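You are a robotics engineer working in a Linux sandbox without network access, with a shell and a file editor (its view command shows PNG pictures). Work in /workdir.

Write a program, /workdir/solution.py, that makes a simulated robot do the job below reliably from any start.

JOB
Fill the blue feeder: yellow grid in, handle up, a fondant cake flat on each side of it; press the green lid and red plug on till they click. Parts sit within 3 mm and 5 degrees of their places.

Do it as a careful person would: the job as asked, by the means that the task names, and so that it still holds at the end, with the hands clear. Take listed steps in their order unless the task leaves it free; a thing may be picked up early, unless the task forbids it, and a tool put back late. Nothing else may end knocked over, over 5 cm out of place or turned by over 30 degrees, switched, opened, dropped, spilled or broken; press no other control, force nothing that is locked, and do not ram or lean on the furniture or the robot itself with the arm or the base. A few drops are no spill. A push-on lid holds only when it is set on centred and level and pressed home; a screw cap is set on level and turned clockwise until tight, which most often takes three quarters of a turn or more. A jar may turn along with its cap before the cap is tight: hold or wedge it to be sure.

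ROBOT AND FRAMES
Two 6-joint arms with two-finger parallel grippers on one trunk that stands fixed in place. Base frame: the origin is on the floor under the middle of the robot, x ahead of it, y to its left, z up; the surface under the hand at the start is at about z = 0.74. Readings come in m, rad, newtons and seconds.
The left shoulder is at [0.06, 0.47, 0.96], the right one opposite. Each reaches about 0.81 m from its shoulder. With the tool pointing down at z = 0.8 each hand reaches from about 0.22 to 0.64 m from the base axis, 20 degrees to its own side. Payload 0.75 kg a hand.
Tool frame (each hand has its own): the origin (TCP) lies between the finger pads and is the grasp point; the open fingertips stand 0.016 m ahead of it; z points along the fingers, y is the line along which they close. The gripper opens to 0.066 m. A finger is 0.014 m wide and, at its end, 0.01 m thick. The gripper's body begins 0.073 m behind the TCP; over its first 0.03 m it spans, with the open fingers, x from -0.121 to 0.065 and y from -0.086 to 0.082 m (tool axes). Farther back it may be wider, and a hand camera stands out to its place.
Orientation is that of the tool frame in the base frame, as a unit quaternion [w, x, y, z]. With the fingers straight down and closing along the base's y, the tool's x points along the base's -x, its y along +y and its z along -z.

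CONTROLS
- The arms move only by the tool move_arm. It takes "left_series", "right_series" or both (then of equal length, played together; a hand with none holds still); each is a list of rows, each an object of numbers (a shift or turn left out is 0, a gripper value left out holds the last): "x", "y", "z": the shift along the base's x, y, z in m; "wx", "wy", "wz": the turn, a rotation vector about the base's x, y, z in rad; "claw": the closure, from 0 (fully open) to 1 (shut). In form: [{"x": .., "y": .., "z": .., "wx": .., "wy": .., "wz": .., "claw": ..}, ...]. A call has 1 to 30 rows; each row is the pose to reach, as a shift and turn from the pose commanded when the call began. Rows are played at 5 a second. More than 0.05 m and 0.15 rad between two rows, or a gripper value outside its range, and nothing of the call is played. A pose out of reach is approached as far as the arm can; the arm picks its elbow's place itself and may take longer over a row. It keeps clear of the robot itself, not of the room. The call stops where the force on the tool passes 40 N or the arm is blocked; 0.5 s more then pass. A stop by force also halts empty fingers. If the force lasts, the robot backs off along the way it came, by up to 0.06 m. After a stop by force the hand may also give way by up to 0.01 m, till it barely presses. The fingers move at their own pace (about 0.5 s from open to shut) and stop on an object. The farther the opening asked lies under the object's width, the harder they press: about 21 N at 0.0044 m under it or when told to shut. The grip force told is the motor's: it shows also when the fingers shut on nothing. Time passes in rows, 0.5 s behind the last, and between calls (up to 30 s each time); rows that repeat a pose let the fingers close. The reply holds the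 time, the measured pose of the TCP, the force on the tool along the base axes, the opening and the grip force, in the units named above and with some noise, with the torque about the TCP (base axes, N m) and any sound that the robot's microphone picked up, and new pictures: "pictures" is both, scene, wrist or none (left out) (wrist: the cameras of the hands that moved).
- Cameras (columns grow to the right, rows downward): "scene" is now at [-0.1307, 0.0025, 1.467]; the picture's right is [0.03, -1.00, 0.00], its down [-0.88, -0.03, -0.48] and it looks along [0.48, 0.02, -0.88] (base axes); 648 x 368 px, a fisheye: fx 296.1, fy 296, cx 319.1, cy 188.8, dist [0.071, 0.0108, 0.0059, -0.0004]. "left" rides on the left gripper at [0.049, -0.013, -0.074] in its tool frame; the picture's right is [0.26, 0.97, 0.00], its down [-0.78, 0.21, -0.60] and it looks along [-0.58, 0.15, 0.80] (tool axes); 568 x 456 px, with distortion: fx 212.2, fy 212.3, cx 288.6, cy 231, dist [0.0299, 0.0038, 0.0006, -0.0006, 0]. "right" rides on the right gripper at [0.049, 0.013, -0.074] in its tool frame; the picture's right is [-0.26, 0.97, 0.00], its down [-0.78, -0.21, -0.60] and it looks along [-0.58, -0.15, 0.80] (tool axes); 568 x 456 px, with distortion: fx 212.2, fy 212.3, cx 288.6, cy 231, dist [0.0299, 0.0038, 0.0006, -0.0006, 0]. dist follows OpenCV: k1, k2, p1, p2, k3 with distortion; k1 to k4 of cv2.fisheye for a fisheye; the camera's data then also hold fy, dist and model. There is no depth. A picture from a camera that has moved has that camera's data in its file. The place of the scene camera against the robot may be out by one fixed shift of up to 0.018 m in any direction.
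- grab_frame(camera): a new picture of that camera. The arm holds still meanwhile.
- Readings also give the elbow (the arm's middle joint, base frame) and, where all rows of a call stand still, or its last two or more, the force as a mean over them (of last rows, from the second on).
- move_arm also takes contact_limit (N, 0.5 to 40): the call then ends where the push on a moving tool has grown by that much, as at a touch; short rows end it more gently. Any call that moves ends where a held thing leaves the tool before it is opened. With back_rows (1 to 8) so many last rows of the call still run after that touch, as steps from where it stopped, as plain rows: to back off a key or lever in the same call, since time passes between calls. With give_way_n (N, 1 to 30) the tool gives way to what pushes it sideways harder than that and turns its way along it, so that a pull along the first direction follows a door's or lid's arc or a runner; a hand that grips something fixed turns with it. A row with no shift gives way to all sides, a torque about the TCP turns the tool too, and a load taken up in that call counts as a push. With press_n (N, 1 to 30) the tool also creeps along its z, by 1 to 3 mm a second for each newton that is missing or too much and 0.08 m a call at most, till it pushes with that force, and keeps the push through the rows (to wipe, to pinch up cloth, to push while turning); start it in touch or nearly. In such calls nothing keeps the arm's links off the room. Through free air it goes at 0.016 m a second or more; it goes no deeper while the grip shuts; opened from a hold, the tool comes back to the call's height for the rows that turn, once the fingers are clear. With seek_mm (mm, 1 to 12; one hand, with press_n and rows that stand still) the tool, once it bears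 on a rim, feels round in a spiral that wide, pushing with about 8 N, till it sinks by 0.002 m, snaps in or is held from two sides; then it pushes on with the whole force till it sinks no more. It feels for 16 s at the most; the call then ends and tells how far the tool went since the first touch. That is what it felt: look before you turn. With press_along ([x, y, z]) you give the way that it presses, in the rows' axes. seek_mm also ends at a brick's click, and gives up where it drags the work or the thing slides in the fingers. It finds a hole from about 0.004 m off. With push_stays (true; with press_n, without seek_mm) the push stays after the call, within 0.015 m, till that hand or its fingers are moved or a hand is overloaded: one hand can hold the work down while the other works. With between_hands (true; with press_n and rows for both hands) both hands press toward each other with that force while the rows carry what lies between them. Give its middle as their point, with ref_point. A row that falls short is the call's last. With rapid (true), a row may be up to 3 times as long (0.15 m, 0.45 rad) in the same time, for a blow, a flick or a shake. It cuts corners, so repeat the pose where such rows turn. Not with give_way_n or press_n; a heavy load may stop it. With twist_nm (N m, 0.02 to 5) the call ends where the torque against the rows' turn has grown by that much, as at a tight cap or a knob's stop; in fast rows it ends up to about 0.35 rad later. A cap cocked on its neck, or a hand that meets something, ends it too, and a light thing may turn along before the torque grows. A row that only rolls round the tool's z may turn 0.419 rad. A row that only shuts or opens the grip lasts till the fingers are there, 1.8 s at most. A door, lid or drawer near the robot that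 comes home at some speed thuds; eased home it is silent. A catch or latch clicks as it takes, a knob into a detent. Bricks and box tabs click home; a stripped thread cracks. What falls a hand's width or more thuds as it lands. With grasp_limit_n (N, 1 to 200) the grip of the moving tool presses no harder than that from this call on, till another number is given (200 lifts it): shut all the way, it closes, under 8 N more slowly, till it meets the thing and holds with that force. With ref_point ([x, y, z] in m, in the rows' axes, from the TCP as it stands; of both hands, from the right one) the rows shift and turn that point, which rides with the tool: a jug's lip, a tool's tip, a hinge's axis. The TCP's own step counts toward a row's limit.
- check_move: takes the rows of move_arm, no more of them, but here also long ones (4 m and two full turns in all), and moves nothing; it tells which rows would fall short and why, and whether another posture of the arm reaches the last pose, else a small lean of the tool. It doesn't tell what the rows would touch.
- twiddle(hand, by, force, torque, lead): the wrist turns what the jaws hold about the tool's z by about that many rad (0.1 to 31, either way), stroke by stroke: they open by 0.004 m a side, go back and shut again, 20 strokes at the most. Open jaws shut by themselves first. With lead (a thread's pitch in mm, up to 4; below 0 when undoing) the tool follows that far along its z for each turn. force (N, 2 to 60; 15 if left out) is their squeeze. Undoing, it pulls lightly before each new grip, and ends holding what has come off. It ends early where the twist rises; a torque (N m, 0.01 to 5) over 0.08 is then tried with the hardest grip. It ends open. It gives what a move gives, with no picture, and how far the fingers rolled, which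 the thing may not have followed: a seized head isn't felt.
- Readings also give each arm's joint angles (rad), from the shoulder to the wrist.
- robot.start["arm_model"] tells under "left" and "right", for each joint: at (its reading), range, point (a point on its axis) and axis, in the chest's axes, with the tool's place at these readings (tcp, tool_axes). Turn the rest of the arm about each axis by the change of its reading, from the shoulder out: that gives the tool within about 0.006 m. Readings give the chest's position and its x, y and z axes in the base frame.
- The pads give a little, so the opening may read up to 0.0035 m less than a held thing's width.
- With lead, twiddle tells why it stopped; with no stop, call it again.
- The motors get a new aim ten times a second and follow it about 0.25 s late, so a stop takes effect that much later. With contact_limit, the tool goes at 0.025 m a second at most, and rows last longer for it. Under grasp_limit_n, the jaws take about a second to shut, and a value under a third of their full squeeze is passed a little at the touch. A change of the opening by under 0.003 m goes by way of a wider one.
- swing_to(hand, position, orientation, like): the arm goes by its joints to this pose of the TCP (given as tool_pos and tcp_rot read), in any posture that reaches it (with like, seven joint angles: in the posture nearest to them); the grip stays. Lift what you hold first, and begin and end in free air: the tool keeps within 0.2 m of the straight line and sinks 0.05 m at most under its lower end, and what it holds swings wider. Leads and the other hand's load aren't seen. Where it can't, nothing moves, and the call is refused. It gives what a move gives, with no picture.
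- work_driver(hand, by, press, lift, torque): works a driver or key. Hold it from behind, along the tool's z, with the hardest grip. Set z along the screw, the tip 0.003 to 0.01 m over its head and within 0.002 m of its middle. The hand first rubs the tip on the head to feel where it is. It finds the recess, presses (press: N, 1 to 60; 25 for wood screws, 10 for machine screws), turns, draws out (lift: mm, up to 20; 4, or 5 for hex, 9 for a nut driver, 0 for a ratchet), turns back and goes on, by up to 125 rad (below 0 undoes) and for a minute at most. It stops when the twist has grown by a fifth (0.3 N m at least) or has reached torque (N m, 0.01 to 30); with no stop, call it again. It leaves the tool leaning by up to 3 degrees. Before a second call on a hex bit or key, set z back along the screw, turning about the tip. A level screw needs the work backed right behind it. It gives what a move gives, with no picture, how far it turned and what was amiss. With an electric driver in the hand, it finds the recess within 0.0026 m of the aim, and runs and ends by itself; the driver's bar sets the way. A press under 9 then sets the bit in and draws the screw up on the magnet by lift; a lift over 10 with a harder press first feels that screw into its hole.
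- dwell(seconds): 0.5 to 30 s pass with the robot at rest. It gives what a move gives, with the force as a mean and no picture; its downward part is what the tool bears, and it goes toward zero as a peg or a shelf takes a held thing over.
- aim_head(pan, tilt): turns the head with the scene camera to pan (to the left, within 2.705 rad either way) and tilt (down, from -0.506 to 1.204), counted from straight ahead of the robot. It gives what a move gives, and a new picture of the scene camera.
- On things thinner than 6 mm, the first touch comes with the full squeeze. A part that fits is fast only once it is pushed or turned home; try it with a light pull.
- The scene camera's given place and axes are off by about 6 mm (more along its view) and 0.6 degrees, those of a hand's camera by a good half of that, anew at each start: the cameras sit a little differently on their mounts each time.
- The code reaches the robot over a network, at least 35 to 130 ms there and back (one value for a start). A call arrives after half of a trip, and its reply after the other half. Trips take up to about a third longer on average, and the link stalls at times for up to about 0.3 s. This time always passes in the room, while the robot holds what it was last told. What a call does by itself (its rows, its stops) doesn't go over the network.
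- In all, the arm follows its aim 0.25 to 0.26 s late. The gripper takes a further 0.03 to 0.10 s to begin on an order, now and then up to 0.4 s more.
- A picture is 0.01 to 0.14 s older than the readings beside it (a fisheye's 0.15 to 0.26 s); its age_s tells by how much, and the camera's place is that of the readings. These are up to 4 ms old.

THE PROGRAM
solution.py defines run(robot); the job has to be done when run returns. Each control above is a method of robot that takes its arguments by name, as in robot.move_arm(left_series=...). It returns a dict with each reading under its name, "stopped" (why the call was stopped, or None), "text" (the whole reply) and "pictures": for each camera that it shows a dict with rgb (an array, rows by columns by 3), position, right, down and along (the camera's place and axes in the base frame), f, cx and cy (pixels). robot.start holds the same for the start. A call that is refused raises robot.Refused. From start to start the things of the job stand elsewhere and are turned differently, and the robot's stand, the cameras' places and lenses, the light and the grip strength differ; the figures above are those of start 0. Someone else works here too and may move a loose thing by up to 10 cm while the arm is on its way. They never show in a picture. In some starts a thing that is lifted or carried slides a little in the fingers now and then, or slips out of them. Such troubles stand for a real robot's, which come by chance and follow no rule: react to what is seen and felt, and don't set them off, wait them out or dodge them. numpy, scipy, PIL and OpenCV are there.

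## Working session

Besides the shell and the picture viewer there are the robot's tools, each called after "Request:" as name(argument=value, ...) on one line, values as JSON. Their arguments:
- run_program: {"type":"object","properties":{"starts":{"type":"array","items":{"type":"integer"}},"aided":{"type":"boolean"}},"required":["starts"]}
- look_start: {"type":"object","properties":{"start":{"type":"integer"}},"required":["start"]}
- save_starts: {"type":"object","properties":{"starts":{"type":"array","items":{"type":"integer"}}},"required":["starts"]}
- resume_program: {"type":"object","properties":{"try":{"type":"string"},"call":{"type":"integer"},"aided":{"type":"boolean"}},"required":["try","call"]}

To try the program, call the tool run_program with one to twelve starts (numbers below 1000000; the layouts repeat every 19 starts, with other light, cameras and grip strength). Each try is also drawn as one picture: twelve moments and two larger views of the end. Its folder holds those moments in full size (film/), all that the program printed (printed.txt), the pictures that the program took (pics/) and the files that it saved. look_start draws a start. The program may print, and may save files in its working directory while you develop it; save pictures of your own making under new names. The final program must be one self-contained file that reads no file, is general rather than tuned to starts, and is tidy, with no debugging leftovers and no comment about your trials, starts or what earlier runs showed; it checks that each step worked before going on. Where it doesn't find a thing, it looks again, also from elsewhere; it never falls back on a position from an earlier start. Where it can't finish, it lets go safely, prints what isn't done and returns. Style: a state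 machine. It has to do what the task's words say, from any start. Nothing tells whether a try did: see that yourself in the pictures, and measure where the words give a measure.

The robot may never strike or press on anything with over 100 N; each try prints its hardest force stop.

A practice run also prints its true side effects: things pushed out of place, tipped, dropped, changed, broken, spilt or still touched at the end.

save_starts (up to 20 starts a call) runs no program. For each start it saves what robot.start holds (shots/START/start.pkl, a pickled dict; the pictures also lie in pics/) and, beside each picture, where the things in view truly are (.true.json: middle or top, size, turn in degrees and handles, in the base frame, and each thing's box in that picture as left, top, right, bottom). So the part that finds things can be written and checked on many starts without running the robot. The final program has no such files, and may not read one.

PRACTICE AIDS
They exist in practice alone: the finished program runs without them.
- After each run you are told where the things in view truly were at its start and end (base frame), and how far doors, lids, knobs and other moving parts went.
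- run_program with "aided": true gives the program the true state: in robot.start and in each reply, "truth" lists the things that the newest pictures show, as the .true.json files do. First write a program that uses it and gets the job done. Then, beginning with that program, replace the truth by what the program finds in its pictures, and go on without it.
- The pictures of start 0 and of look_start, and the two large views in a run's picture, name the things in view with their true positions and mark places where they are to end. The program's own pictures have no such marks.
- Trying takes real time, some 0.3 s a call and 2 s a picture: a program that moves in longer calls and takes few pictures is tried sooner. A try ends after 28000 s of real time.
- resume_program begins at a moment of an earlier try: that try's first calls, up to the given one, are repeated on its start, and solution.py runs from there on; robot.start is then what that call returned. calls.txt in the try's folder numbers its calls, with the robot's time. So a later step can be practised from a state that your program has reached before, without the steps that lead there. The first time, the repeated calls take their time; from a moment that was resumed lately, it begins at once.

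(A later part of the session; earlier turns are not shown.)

```bash
cd /workdir && sed -n 1008,1498p solution.py
```

```text
# ------------------------------------------------------------------ planning

Step = collections.namedtuple('Step', 'part host seats round grip_height grip_width entry drop tolerance')
CAKE_SEATS = [flat_pose(0, side * 31.5 * MM, 6.7 * MM) for side in (-1, 1)]
STEPS = (
    Step(GRID, FEEDER, [flat_pose(0, 0, 4 * MM)], False, 32 * MM, 4 * MM, 50 * MM, 0, (0.7, 0.7, 0.8)),
    *(Step(cake, FEEDER, CAKE_SEATS, False, 35 * MM, 42 * MM, 47.3 * MM, 22 * MM, (1.1, 0.7, 1.5)) for cake in CAKES),
    Step(LID, FEEDER, [flat_pose(0, 0, 46 * MM)], False, 21 * MM, 37 * MM, 8 * MM, 0, (0.8, 0.8, 0.8)),
    Step(PLUG, LID, [flat_pose(0, 0, 20 * MM)], True, 20 * MM, 30 * MM, 8 * MM, 0, (0.65, 0.65, 5.0)),
)
SEATING, RIGHTING, ROLLING = 'seating', 'righting', 'rolling'  # the last two are for parts that have fallen over
# Pick and grip are the hand's poses in the part's frame, before and after the pads have squared the part up.
Plan = collections.namedtuple('Plan', 'cost purpose side pick grip seat')
NO_PLAN = Plan(np.inf, None, None, None, None, None)
BACK_OF_BENCH, BACK_HEIGHT = 0.68, 1.0
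CLUTTER_HEIGHT = 0.022
ARMS_APART = 0.045
FOLDED = np.array([-0.2, 1.8])  # the shoulder and the elbow of an arm that is drawn in
TILTS = (0, 10, -10, *range(15, 70, 5), *range(-20, -70, -10))  # of a hand against the part that it grips
SKEWS = (0, 6, -6, 12, -12)  # the same, sideways, for a part at the edge of the arm's reach


def hand_rotation(heading, tilt):
    """Fingers down, leaning by tilt toward the heading, with the camera behind them."""
    return turn(UP * heading) @ turn([0, -tilt, 0]) @ np.diag([-1.0, 1.0, -1.0])


def touching(point, rotation):
    """The pose of a hand, so turned, whose fingertips rest on that point."""
    tips = FINGERTIPS @ rotation.T
    return pose(point - tips[tips[:, 2].argmin()], rotation)


def tilt_cost(degrees):
    """Leaning backward brings the long side of the gripper down, so that is the last resort."""
    return (degrees / 14) ** 2 + 40 * (degrees < -27)


def hand_balls(opening):
    """Balls (x, y, z, radius) that enclose a hand, in its frame. The first four are the ends of the fingers."""
    half = opening / MM / 2
    fingers = [(0, side * (half + y), z, radius)
               for y, z, radius in ((5, -2, 9), (7, -20, 10), (10.5, -42, 14), (14, -65, 18)) for side in (-1, 1)]
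    chains = (((-4, -68, -102, 20), (-4, 68, -102, 20), 5), ((42, 0, -100, 21), (-55, 0, -120, 25), 2),
              ((-98, 0, -115, 30), (-4, 0, -140, 42), 2), ((-4, 0, -175, 40), (-4, 0, -210, 40), 2))
    return np.vstack([fingers, *(np.linspace(*chain) for chain in chains)]) * MM


def finger_points(opening):
    """Points on the ends of the open fingers, in the hand's frame."""
    half = opening / MM / 2
    return np.array([(x, side * (half + y), z) for side in (-1, 1) for x in (-7, 0, 7)
                     for y, z in ((0, 6), (2, 6), (4, 6), (6, 6), (8, 6), (10, 6), (12, -2), (14, -10))]) * MM


def moved_balls(place, balls):
    return np.c_[apply(place, balls[:, :3]), balls[:, 3]]


def gap_between(balls, others):
    return (np.linalg.norm(balls[:, None, :3] - others[:, :3], axis=2) - balls[:, 3:] - others[:, 3]).min()


def hidden(eye, points, balls):
    """The share of the points that the balls hide from the eye."""
    lines = np.linspace(eye, points, 30)[:-2, :, None]
    return (np.linalg.norm(lines - balls[:, :3], axis=3) < balls[:, 3]).any((0, 2)).mean()


class Planner:
    """Chooses grips, viewpoints and paths from what is believed of the scene."""

    def __init__(self, belief):
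        self.belief, self.arms = belief, belief.arms

    def strain(self, side, joints):
        """How awkward a posture is; infinite if the arm can't work in it."""
        if joints is None:
            return np.inf
        arm = self.arms[side]
        stretch = np.linalg.norm(arm.wrist(arm.forward(joints)) - arm.shoulder)
        margin = min((joints - arm.limits[:, 0]).min(), (arm.limits[:, 1] - joints).min())
        if stretch > 0.598 or joints[4] < 0.22 or margin < 0.05:
            return np.inf
        excess = np.array([(stretch - 0.55) / 0.02, (stretch - 0.58) / 0.003,
                           (0.6 - joints[4]) / 0.15, (0.3 - margin) / 0.1])
        return (np.maximum(excess, 0) ** 2).sum() + 0.3 * joints[3] ** 2

    def balls(self, side, joints, opening=OPEN):
        """Balls round a hand, its forearm and what it holds."""
        arm, hand = self.arms[side], self.belief.hand_at(side, joints)
        forearm = np.linspace(arm.wrist(arm.forward(joints)), arm.elbow(joints), 6)[1:]
        groups = [moved_balls(hand, hand_balls(opening)), np.c_[forearm, np.full(5, 0.042)]]
        for name in self.belief.held_by(side):
            shape = SHAPES[name]
            base = [(x * shape.half_length, y * shape.half_width, 0, 0) for x in (-1, 0, 1) for y in (-1, 0, 1)]
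            groups.append(moved_balls(hand @ self.belief.values[name], np.array(base)))
        return np.vstack(groups)

    def obstacles(self, without=()):
        """The parts that no hand holds, as (base frame to box frame, half sizes)."""
        return [(inverse(self.belief.place(name) @ pose(UP * SHAPES[name].height / 2)),
                 np.array([SHAPES[name].half_length, SHAPES[name].half_width, SHAPES[name].height / 2]))
                for name in self.belief.known() if self.belief.parents[name] not in SIDES and name not in without]

    @staticmethod
    def gap(balls, obstacles, floor=TABLE):
        """The least distance from the balls to the obstacles, the table and the robot's own platform."""
        centres = balls[:, :3]
        gaps = [centres[:, 2] - floor, np.maximum(centres[:, 0] - PLATFORM_EDGE, centres[:, 2] - PLATFORM_TOP)]
        for to_box, half in obstacles:
            beyond = np.abs(apply(to_box, centres)) - half
            gaps.append(np.linalg.norm(np.maximum(beyond, 0), axis=1) + np.minimum(beyond.max(1), 0))
        return (np.min(gaps, axis=0) - balls[:, 3]).min()

    @staticmethod
    def overhang(balls):
        """How far the balls reach to the back of the bench, where tall things may stand."""
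        return max(0.0, np.minimum(balls[:, 0] - BACK_OF_BENCH, BACK_HEIGHT - balls[:, 2]).max() + 0.03)

    def effort(self, side, hand, opening, obstacles, rise):
        """The cost of working with the hand at that pose and of coming down to it from above."""
        cost = max(self.strain(side, self.belief.joints_for(side, raised(hand, up))) for up in (0, rise))
        cost += tilt_cost(-np.arcsin(hand[2, 0]) / DEG) / 2
        if np.isfinite(cost):
            balls = moved_balls(hand, hand_balls(opening))
            gap = self.gap(balls[4:], obstacles)
            cost += (max(0, 0.02 - gap) / 0.005) ** 2 + (self.overhang(balls) / 0.02) ** 2 if gap > 0 else np.inf
        return cost

    def pick_cost(self, step, side, pick, obstacles):
        hand = self.belief.place(step.part) @ pick
        if hand[2, 2] > -0.4 or abs(hand[2, 1]) > 0.55:
            return np.inf
        cost = (hand[2, 1] / 0.2) ** 2 + self.effort(side, hand, step.grip_width + 0.016, obstacles, 0.06)
        if np.isfinite(cost):
            tips = apply(hand, finger_points(step.grip_width + 0.012))
            cost += np.inf if (self.belief.heights(tips, step.part) > tips[:, 2]).any() else 0
        return cost

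    def seat_cost(self, step, side, grip, seat, obstacles):
        hand = raised(self.belief.place(step.host) @ seat @ grip, step.drop)
        return self.effort(side, hand, step.grip_width, obstacles, step.entry + 0.03 - step.drop)

    def cost(self, step, plan):
        obstacles = self.obstacles([step.part])
        return (self.pick_cost(step, plan.side, plan.pick, obstacles)
                + self.seat_cost(step, plan.side, plan.grip, plan.seat, obstacles))

    def best_turn(self, step, side, grip, seat, obstacles):
        """Of the seat's equivalent turns, the easiest with this grip. Returns its cost and the turned seat."""
        seats = [seat @ flat_pose(0, 0, 0, yaw * DEG) for yaw in range(0, 360, 20 if step.round else 180)]
        return min(((self.seat_cost(step, side, grip, seat, obstacles), seat) for seat in seats),
                   key=lambda option: option[0])

    def plan(self, step, seat):
        """The easiest way to take a part to a seat with one grip; its side is None if there is none."""
        obstacles, best = self.obstacles([step.part]), NO_PLAN
        headings, skews = (range(0, 360, 15), [0]) if step.part in (LID, PLUG) else ((0, 180), SKEWS)
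        ways = list(itertools.product(headings, skews))
        for tilt, side in itertools.product(TILTS, SIDES):
            grips = [pose(UP * step.grip_height, hand_rotation(heading * DEG, tilt * DEG)) for heading, _ in ways]
            picks = [nudged(grip, np.eye(6)[3] * skew * DEG) for grip, (_, skew) in zip(grips, ways)]
            costs = [self.pick_cost(step, side, pick, obstacles) + (skew / 3) ** 2
                     for pick, (_, skew) in zip(picks, ways) if tilt_cost(tilt) < best.cost]
            for index in np.argsort(costs)[:1 if step.round else None]:
                if costs[index] < best.cost:
                    cost, turned = self.best_turn(step, side, grips[index], seat, obstacles)
                    if costs[index] + cost < best.cost:
                        best = Plan(costs[index] + cost, SEATING, side, picks[index], grips[index], turned)
        return best

    def righting(self, step, spots):
        """The easiest way to set the plug, which has fallen over, down at one of the spots and nearer to upright."""
        obstacles, best = self.obstacles([PLUG]), NO_PLAN
        steepest = min(lean_of(self.belief.place(PLUG)) - 30 * DEG, 113 * DEG)
        grips = [pose(UP * 12 * MM, hand_rotation(heading * DEG, tilt * DEG))
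                 for heading in range(0, 360, 15) for tilt in range(-180, 180, 5)]
        for side in SIDES:
            picks = [(self.pick_cost(step, side, grip, obstacles), grip) for grip in grips]
            picks = [(cost, grip) for cost, grip in picks if cost < best.cost]
            for tilt in range(-35, 55, 5) if picks else ():
                hands = [pose((*spot[:2, 3], TABLE + 15 * MM), hand_rotation(heading * DEG, tilt * DEG))
                         for spot in spots for heading in range(0, 360, 30)]
                efforts = [self.effort(side, hand, step.grip_width, obstacles, 0.04) for hand in hands]
                for cost, grip in picks:
                    rest = hands[np.argmin(efforts)] @ inverse(grip)
                    cost += min(efforts) + lean_of(rest) / (2 * DEG)
                    if lean_of(rest) < steepest and cost < best.cost:
                        seat = inverse(self.belief.place(step.host)) @ self.belief.let_down(PLUG, rest)
                        best = Plan(cost, RIGHTING, side, grip, grip, seat)
        return best

    def rolling(self, step):
        """The easiest way to roll a cake over from its side: a fingertip draws its top along from pick to grip."""
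        obstacles, best, place = self.obstacles([step.part]), NO_PLAN, self.belief.place(step.part)
        middle, seat = apply(place, UP * SHAPES[step.part].height / 2), inverse(self.belief.place(step.host)) @ place
        top = np.r_[middle[:2], self.belief.top(step.part)]
        for tilt, side, heading, way in itertools.product(TILTS, SIDES, (0, 180), (-1, 1)):
            rotation = hand_rotation(yaw_of(place) + heading * DEG, tilt * DEG)
            ahead = way * rotation[:, 1]
            start = touching(top + ahead * (13.5 * MM - OPEN / 2), rotation)
            end = nudged(start, np.r_[ahead * 38 * MM - UP * 8 * MM, 0, 0, 0])
            cost = self.effort(side, end, OPEN, obstacles, 0.04) + 20 * (ahead[0] < -0.5 and middle[0] < 0.36)
            if cost < best.cost:
                landing = np.array([middle + place[:3, 0] * x + ahead * y
                                    for x in np.linspace(-0.05, 0.05, 11) for y in np.linspace(0.02, 0.08, 7)])
                cost += 200 * (self.belief.heights(landing, step.part) > middle[2] - 15 * MM).mean()
                cost += self.pick_cost(step, side, inverse(place) @ start, obstacles)
                if cost < best.cost:
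                    best = Plan(cost, ROLLING, side, inverse(place) @ start, inverse(place) @ end, seat)
        return best

    def touch(self, part, side, grip):
        """A hand's pose in a part's frame, fingertips on its top: about like the grip, but less tilted if need be."""
        place, top, obstacles = self.belief.place(part), UP * SHAPES[part].height, self.obstacles()
        partner = self.balls(other(side), self.arms[other(side)].joints)
        options = [(1e3, touching(top, grip[:3, :3]))]
        for swing, tilt in itertools.product(range(-60, 75, 15), range(-30, 40, 5)):
            touch = touching(top, hand_rotation(yaw_of(grip) + (180 + swing) * DEG, tilt * DEG))
            cost = self.effort(side, place @ touch, 0.02, obstacles, 0.03)
            if np.isfinite(cost):
                room = gap_between(self.balls(side, self.belief.joints_for(side, place @ touch)), partner)
                change = np.linalg.norm(difference(touch, grip)[3:]) / (25 * DEG)
                options += [(cost + change ** 2, touch)] * int(room > ARMS_APART)
        return min(options, key=lambda option: option[0])[1]

    def viewpoint(self, side, target, others):
        """Joints from which that hand's camera sees round the target, clear of the other arm's balls; or None."""
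        centre, obstacles, options = target[:3, 3], self.obstacles(), []
        rim = apply(target, [(x, y, 0) for x in (-0.058, 0, 0.058) for y in (-0.066, 0, 0.066)])
        foot, head = rim * [1, 1, 0] + UP * TABLE, self.belief.camera('scene')[:3, 3]
        for distance, elevation, heading in itertools.product((0.22, 0.26, 0.3, 0.35), (32, 42, 52), range(0, 360, 15)):
            elevation, heading = elevation * DEG, heading * DEG
            eye = centre - distance * turn(UP * heading) @ [np.cos(elevation), 0, -np.sin(elevation)]
            rotation = hand_rotation(heading, 76 * DEG - elevation)
            joints = self.belief.joints_for(side, pose(eye - rotation @ self.belief.mounts[side][:3, 3], rotation))
            cost = 0.3 * self.strain(side, joints)
            if np.isfinite(cost):
                balls = self.balls(side, joints)
                room = min(gap_between(balls, others) - ARMS_APART,
                           self.gap(balls, obstacles, TABLE + CLUTTER_HEIGHT) - 0.02)
                if room > 0.005 and not self.overhang(balls):
                    behind = np.isfinite(PLATFORM.hit(eye, unit(foot - eye))[0]).mean()
                    cost += 8 * (hidden(eye, rim, others) + behind) + 4 * hidden(head, rim, balls)
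                    cost += (distance / 0.12) ** 2 + (max(0, 0.03 - room) / 0.015) ** 2
                    cost += np.cos(2 * (heading - yaw_of(target))) ** 2 + abs(elevation / DEG - 42) / 15
                    options.append((cost + (np.abs(joints - self.arms[side].joints).max() > 0.15), joints))
        return min(options, key=lambda option: option[0])[1] if options else None

    def lifted(self, side, path):
        """The path, lifted at the shoulder wherever it would come near something on the bench."""
        obstacles, lifts = self.obstacles(), np.zeros(len(path))
        for index, joints in enumerate(path):
            while lifts[index] < 0.7:
                balls = self.balls(side, joints - SHOULDER * lifts[index])
                if self.gap(balls, obstacles, TABLE + CLUTTER_HEIGHT) > 0.02 and self.overhang(balls) < 0.015:
                    break
                lifts[index] += 0.015
        apart = np.abs(np.subtract.outer(np.arange(len(path)), np.arange(len(path))))
        lifts = (lifts - 0.025 * np.maximum(apart - 1, 0)).max(1)
        return [*(path - np.outer(lifts, SHOULDER)), path[-1]]

    def route(self, side, goal):
        """A path in joints to the goal, swung outward or drawn in if the other arm is in the way; or None."""
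        start, partner = self.arms[side].joints, self.balls(other(side), self.arms[other(side)].joints)

        def room(joints):
            return gap_between(self.balls(side, joints), partner)

        def detour(joints, kind):
            if kind == 3:
                return np.r_[joints[0], (joints[1:3] + FOLDED) / 2, joints[3:]]
            return joints - WAIST * np.clip(joints[0] + 0.3, 0, 0.35 * kind)

        if room(goal) < ARMS_APART:
            return None
        needed = min(ARMS_APART, room(start)) - 0.004
        for leave, arrive in sorted(itertools.product(range(4), repeat=2), key=sum):
            corners = [start, detour(start, leave), detour(goal, arrive), goal]
            legs = [np.linspace(a, b, int(np.ceil(np.abs(b - a).max() / 0.06)), endpoint=False)
                    for a, b in zip(corners, corners[1:])]
            path = self.lifted(side, np.vstack([*legs, goal]))
            if min(map(room, path)) > needed:
                return path
        return None


# ------------------------------------------------------------------ moving and looking

class Trouble(Exception):
    """Something that makes the present try at a step pointless."""


class Rig:
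    """Moves the arms by their joints, making up for friction, and keeps the belief up to date."""

    ROW = np.array([0.025, 0.09])  # the longest shift and turn of a row
    STRETCH = 0.589  # how far the wrist should be from the shoulder at most

    def __init__(self, robot):
        self.robot = robot
        self.arms = {side: Arm(side, robot.start) for side in SIDES}
        self.belief = Belief(self.arms)
        self.planner = Planner(self.belief)
        self.whites, self.views, self.calibrated, self.stirred = {}, {}, set(), set()
        self.clicks = 0  # how many parts were heard to click home and not to pop loose again
        self._take(robot.start)
        self.belief.set_scene_camera(self.views['scene'].read_pose)
        for side in SIDES:
            self.calibrate(side)

    def _take(self, reply):
        for side, arm in self.arms.items():
            before = arm.joints
            arm.read(reply)
            self.belief.doubt_arm(side, DRIFT * np.sqrt(np.abs(arm.joints - before).max()))
        self.views = {camera: View(picture, self.whites.get(camera))
                      for camera, picture in (reply.get('pictures') or {}).items()}
        self.whites.update({camera: view.white for camera, view in self.views.items()})
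        heard = ' '.join(re.findall('heard:(.*)', reply['text']))
        self.clicks += len(re.findall('snap|click', heard)) - heard.count('pop')
        return reply

    def calibrate(self, side):
        """Finds where a hand's camera sits. Returns whether its newest picture shows that."""
        mount = calibrate_mount(self.views[side], side, self.arms[side].opening)
        if mount is not None:
            self.belief.set_mount(side, mount)
            self.calibrated.add(side)
        return mount is not None

    def aim_head(self, pan, tilt):
        self._take(self.robot.aim_head(pan=pan, tilt=tilt))
        self.belief.set_scene_camera(self.views['scene'].read_pose)
        return {'scene': self.views['scene']}

    # -- moving

    def _command(self, side, aims, slack=0.045):
        """Commands these joints, one row each."""
        arm = self.arms[side]
        origin = arm.forward(arm.joints + arm.play)
        self.stirred.add(side)
        for first in range(0, len(aims), 30):
            tools = [arm.forward(aim) for aim in aims[first:first + 30]]
            rows = [dict(zip(('x', 'y', 'z', 'wx', 'wy', 'wz'), map(float, difference(tool, origin))))
                    for tool in tools]
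            reply = self._take(self.robot.move_arm(**{side + '_series': rows}))
            stopped = reply['stopped'] or ('out of reach' in reply['text'] and f'the {side} arm is at a limit')
            origin = tools[-1]
            arm.play = aims[first:first + 30][-1] - arm.joints
            if stopped or np.linalg.norm(origin[:3, 3] - arm.forward(arm.joints)[:3, 3]) > slack:
                arm.play, arm.ways = arm.play * (not stopped), np.zeros(6)
                raise Trouble(stopped or f'the {side} arm fell short')

    def follow(self, side, path, pace=1.0):
        """Takes the arm through these readings of its joints, to within a few millimetres.

        An elbow that is nearly straight moves slowly, since its drag would read as a large force on the tool.
        """
        arm = self.arms[side]
        joints, play, aims = arm.joints, arm.play, []
        for goal in path:
            change = goal - joints
            lead = np.where(np.abs(change) > 1e-3, np.sign(change) * PLAY, play)
            step = difference(arm.forward(goal + lead), arm.forward(joints + play))
            bending = abs(change[2]) / max(0.13 * (min(joints[2], goal[2]) - STRAIGHT) ** 2, 0.015)
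            count = np.ceil(max(*np.linalg.norm(step.reshape(2, 3), axis=1) / self.ROW / pace,
                                np.abs(change).max() / 0.12, bending, 1))
            aims += list(np.linspace(joints + play, goal + lead, int(count) + 1)[1:])
            joints, play = goal, lead
        last = aims[-2] if len(aims) > 1 else arm.joints + arm.play
        self._command(side, aims[:-1] + [0.25 * last + 0.75 * aims[-1], aims[-1]])
        arm.play, arm.ways = play, np.sign(play)

    def joints_for(self, side, hand):
        """The readings for a pose. At full stretch mere friction reads as an overload, so the hand leans out a bit."""
        wrist = self.arms[side].wrist(hand @ inverse(PAD))
        stretch = wrist - self.arms[side].shoulder
        lever = np.cross(unit(stretch), wrist - hand[:3, 3])
        lean = np.clip((np.linalg.norm(stretch) - self.STRETCH) / np.linalg.norm(lever), 0, 1.5 * DEG)
        joints = self.belief.joints_for(side, nudged(hand, np.r_[0, 0, 0, unit(lever) * lean]))
        if joints is None:
            raise Trouble(f'a pose is out of reach of the {side} hand')
        return joints

    def glide(self, side, hand):
        """Takes the hand to a pose along a straight line."""
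        start = self.belief.place(side)
        step = difference(hand, start)
        parts = np.linspace(0, 1, 2 + int(np.linalg.norm(step[:3]) / 0.02))[1:]
        self.follow(side, [self.joints_for(side, nudged(start, step * part)) for part in parts], 0.5)

    def rise(self, side, height):
        """Lifts the hand: straight up if the arm reaches there, else by the shoulder."""
        above = raised(self.belief.place(side), height)
        if self.belief.joints_for(side, above) is None:
            self.follow(side, [self.arms[side].joints - SHOULDER * height / 0.6], 0.5)
        else:
            self.glide(side, above)

    def steer(self, side, name, goal, tolerance, most_steps=30):
        """Lowers a hand, or the part that it holds, onto a pose in short steps, till it is there or bears on something.

        The wrist makes up for the way the shoulder and the elbow stick and slip.
        """
        arm, commanded, clicks = self.arms[side], self.belief.place(name)[2, 3], self.clicks
        for _ in range(most_steps):
            here, hand = self.belief.place(name), self.belief.place(side)
            miss, off = difference(goal, here), misfit(here, goal, tolerance)
            down = min(-miss[2], 4 * MM) * (-miss[2] > 1.5 * MM and off < 2.5)
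            if (not down and off < 1) or commanded < here[2, 3] - 18 * MM or self.clicks > clicks:
                break
            change = self.joints_for(side, raised(hand, -down)) - self.joints_for(side, hand)
            change[3:] += 0.75 * np.linalg.solve(arm.slopes(here)[[0, 1, 5], 3:], miss[[0, 1, 5]])
            ways = np.sign(change) * (np.abs(change) > 1e-3)
            kick, arm.ways = PLAY * np.repeat([0.7, 0.45], 3) * (ways - arm.ways), ways
            self._command(side, [arm.joints + arm.play + change + kick])
            commanded -= down

    def bring(self, side, name, goal, tolerance):
        """Brings a hand, or the part that it holds, to a pose from above."""
        for _ in range(2):
            miss = difference(goal, self.belief.place(name))
            if sideways(miss) > 3 * MM or leaning(miss) > 1.8 * DEG or miss[2] > 2.5 * MM:
                height = np.clip(-miss[2] - 10 * MM, 9 * MM, None)
                self.glide(side, raised(goal, height) @ inverse(self.belief.place(name)) @ self.belief.place(side))
        self.steer(side, name, goal, tolerance)

    def parking(self, side):
        sign = 1 if side == 'left' else -1
        return self.joints_for(side, pose((0.36, 0.55 * sign, 0.98), hand_rotation(-sign * 30 * DEG, 0)))

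    def travel(self, side, goal):
        """Goes round the parts and the other arm to a posture; the other arm makes way if it must."""
        path = self.planner.route(side, goal)
        aside = self.planner.route(other(side), self.parking(other(side))) if path is None else None
        if aside is not None:
            self.follow(other(side), aside)
            path = self.planner.route(side, goal)
        if path is None:
            raise Trouble('the arms are in each other\'s way')
        self.follow(side, path)

    def park(self, side):
        if np.abs(self.parking(side) - self.arms[side].joints).max() > 0.15:
            self.travel(side, self.parking(side))

    def set_opening(self, side, opening):
        if abs(opening - self.arms[side].opening) > 1 * MM:
            self._take(self.robot.move_arm(**{side + '_series': [{'claw': float(np.clip(1 - opening / OPEN, 0, 1))}]}))

    def bend(self, side, force):
        """How far the joints have to be commanded ahead for the hand to push straight down with that force."""
        return -force * self.arms[side].slopes(self.belief.place(side))[2] / STIFFNESS

    def bear_down(self, side, force):
        """Builds up that push gently and holds it for a moment."""
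        arm, bend = self.arms[side], self.bend(side, force)
        shares = *np.linspace(0, 1, 9)[1:], 1, 1, 1
        self._command(side, [arm.joints + arm.play + bend * share for share in shares], slack=np.inf)

    def ease_off(self, side, lift=0.0):
        """Takes the push off all joints, and then turns the shoulder alone up by lift, which drags nothing along."""
        arm = self.arms[side]
        easing = np.linspace(arm.joints + arm.play, arm.joints, 7)[1:]
        lifting = [arm.joints - SHOULDER * angle for angle in np.arange(0, lift, 0.015)]
        self._command(side, [*easing, *lifting], slack=np.inf)
        arm.ways = np.zeros(6)

    # -- looking

    def snap(self, cameras):
        """Takes new pictures with these cameras, the arms at rest."""
        hands = [camera for camera in cameras if camera in SIDES]
        which = 'wrist' if 'scene' not in cameras else 'both' if hands else 'scene'
        rows = {side + '_series': [{'z': 0.0}] for side in hands or SIDES[:1]}
        self._take(self.robot.move_arm(**rows, pictures=which))
        self.belief.loosen('scene', variances(0.1, 0.01))
        for side in SIDES:
            self.belief.doubt_arm(side, BACKLASH * (1 if side in self.stirred else 0.15))
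        self.stirred.clear()
        return {camera: self.views[camera] for camera in cameras}

    def look(self, cameras, *names):
        """Brings the parts up to date from new pictures. Returns those that no camera saw."""
        unseen = self.belief.observe(self.snap(cameras), names)
        return unseen
```

View /workdir/start0/pics/000_scene.png

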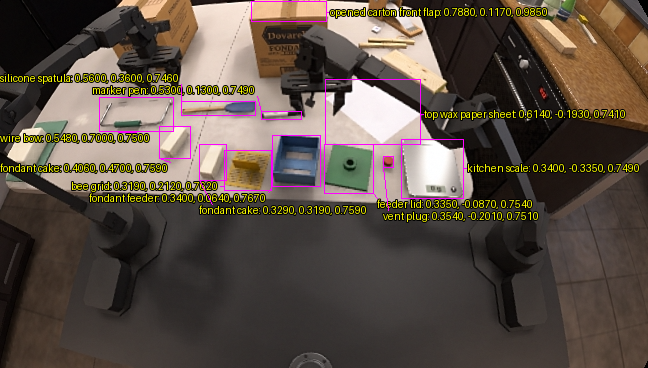

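```bash
cd /workdir && ls start0 start0/pics && ls runs | tail -8 && ls runs/065* | head -30 && cat shots/300/pics/*scene*.true.json | head -c 3000; sed -n 195,250p solution.py
```

```text
start0:
pics

start0/pics:
000_left.json
000_left.png
000_right.json
000_right.png
000_scene.json
000_scene.png
065_start1023
065_start1024
065_start1025
065_start1026
065_start1027
065_start1028
065_start1029
066_start1029
runs/065_start1020:
calls.txt
film
film.png
pics
printed.txt
solution.py

runs/065_start1021:
calls.txt
film
film.png
pics
printed.txt
solution.py

runs/065_start1022:
calls.txt
film
film.png
pics
printed.txt
solution.py

runs/065_start1023:
calls.txt
film
film.png
pics
printed.txt
{"time_s": 0.0, "things": [{"name": "fondant feeder", "centre": [0.377, -0.095, 0.767], "size": [0.116, 0.132, 0.054], "yaw": -101.0, "tilt": 0, "foot_top_z": [0.74, 0.794], "box": [310, 273, 355, 324]}, {"name": "bee grid", "centre": [0.439, 0.058, 0.762], "size": [0.108, 0.124, 0.045], "yaw": -99.0, "tilt": 0, "foot_top_z": [0.74, 0.785], "box": [260, 270, 303, 307]}, {"name": "fondant cake", "centre": [0.309, 0.18, 0.759], "size": [0.1, 0.042, 0.038], "yaw": -70.0, "tilt": 0, "foot_top_z": [0.74, 0.778], "box": [217, 307, 258, 339]}, {"name": "fondant cake", "centre": [0.486, 0.186, 0.759], "size": [0.1, 0.042, 0.038], "yaw": -43.0, "tilt": 0, "foot_top_z": [0.74, 0.778], "box": [225, 257, 258, 290]}, {"name": "feeder lid", "centre": [0.364, -0.249, 0.754], "size": [0.123, 0.139, 0.028], "yaw": -87.0, "tilt": 0, "foot_top_z": [0.74, 0.768], "box": [359, 279, 413, 325]}, {"name": "vent plug", "centre": [0.367, -0.351, 0.751], "size": [0.03, 0.03, 0.023], "yaw": 56.0, "tilt": 0, "foot_top_z": [0.74, 0.763], "box": [412, 289, 423, 300]}, {"name": "kitchen scale", "centre": [0.39, -0.485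, 0.749], "size": [0.17, 0.2, 0.018], "yaw": -90.0, "tilt": 0, "foot_top_z": [0.74, 0.758], "box": [419, 257, 491, 317]}, {"name": "marker pen", "centre": [0.58, -0.02, 0.749], "size": [0.135, 0.02, 0.018], "yaw": -82.0, "tilt": 0, "foot_top_z": [0.74, 0.758], "box": [290, 246, 326, 255]}, {"name": "kitchen scale tare button", "centre": [0.314, -0.54, 0.759], "handles": [[0.314, -0.54, 0.761]], "moves": "slides", "axis": [0.0, 0.0, -1.0], "now": -0.0, "shut_open": [0.0, 0.002]}, {"name": "silicone spatula", "centre": [0.61, 0.21, 0.746], "size": [0.266, 0.054, 0.013], "yaw": -86.0, "tilt": 0, "foot_top_z": [0.74, 0.753], "handles": [[0.607, 0.259, 0.747]], "box": [202, 240, 278, 254]}, {"name": "bottom wax paper sheet", "centre": [0.662, -0.347, 0.74], "corners": [[0.846, -0.354, 0.741], [0.668, -0.163, 0.74], [0.478, -0.341, 0.74], [0.655, -0.531, 0.74]], "top_z": 0.741}, {"name": "middle wax paper sheet", "centre": [0.663, -0.345, 0.741], "corners": [[0.847, -0.35, 0.741], [0.667, -0.161, 0.741], [0.479, -0.341, 0.741], [0.658, -0.529, 0.741]], "top_z": 0.742}, {"name": "top wax paper sheet", "centre": [0.664, -0.343, 0.741], "corners": [[0.848, -0.346, 0.741], [0.667, -0.159, 0.741], [0.48, -0.341, 0.741], [0.661, -0.527, 0.741]], "top_z": 0.742, "box": [342, 202, 433, 272]}]}            nearer = (near <= far) & (near > 0) & (near < depth)
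            depth[nearer], face[nearer] = near[nearer], faces[nearer]

        for low, high in self.boxes:
            a, b = (low - eye) / rays, (high - eye) / rays
            near = np.minimum(a, b)
            keep(near.max(1), np.maximum(a, b).min(1), near.argmax(1))
        for radius, low, high in self.drums:
            square, half = (rays[:, :2] ** 2).sum(1), rays[:, :2] @ eye[:2]
            root = half ** 2 - square * (eye[:2] @ eye[:2] - radius ** 2)
            spread = np.sqrt(np.maximum(root, 0))
            a, b = (low - eye[2]) / rays[:, 2], (high - eye[2]) / rays[:, 2]
            side, cap = (-half - spread) / square, np.minimum(a, b)
            far = np.where(root > 0, np.minimum((spread - half) / square, np.maximum(a, b)), -np.inf)
            keep(np.maximum(side, cap), far, np.where(cap > side, 2, 3))
        return depth, face


def span(half):
    return -half, half


def feeder_shape():
    shape = Shape('blue', (58, 66, 54)).box(span(55.5), span(63.5), (0, 4))
    for side in (-1, 1):
        shape.box(sorted((side * 55.5, side * 58)), span(66), (0, 54))
        shape.box(span(58), sorted((side * 63.5, side * 66)), (0, 54))
        shape.slot(span(40), sorted((side * 17.5, side * 43.5)), 4)
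    return shape.open_topped(2.5)


def grid_shape():
    shape = Shape('yellow', (54, 62, 45)).box(span(54), span(62), (0, 2.7)).box(span(40), span(2), (1, 45), 1.5)
    for side, row, column in itertools.product((-1, 1), range(6), (-34, 0, 34)):
        y = side * (10.3 + 8 * row)
        shape.slot((column - 14.5, column + 14.5), (y - 2.2, y + 2.2), 2.7)
    return shape


PLATFORM_EDGE, PLATFORM_TOP = 0.185, 0.835  # the robot's own platform, in front of which the table begins
PLATFORM = Shape('black').box((-300, PLATFORM_EDGE / MM), span(600), (700, PLATFORM_TOP / MM))
FEEDER, GRID, LID, PLUG = 'feeder', 'grid', 'lid', 'plug'
CAKES = ('first cake', 'second cake')
CAKE_SHAPE = Shape('cream', (50, 21, 38)).box(span(50), span(21), (0.5, 37.7), 2.5)
CAKE_IN_SHADE = Shape('pale', (50, 21, 38)).box(span(48.8), span(20.35), (0, 38.2))  # as it shows inside the feeder
SHAPES = {
    FEEDER: feeder_shape(),
    LID: Shape('green', (61.5, 69.5, 28)).box(span(61.5), span(69.5), (0, 10.5)).drum(18.5, (10.5, 28), (0, 1.5))
    .bore(10.3, 28),
    GRID: grid_shape(),
    CAKES[0]: CAKE_SHAPE,
    CAKES[1]: CAKE_SHAPE,
    PLUG: Shape('red', (15, 15, 23)).drum(15, (8, 23), (1, 2)).drum(9, (0, 8)),
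}
```

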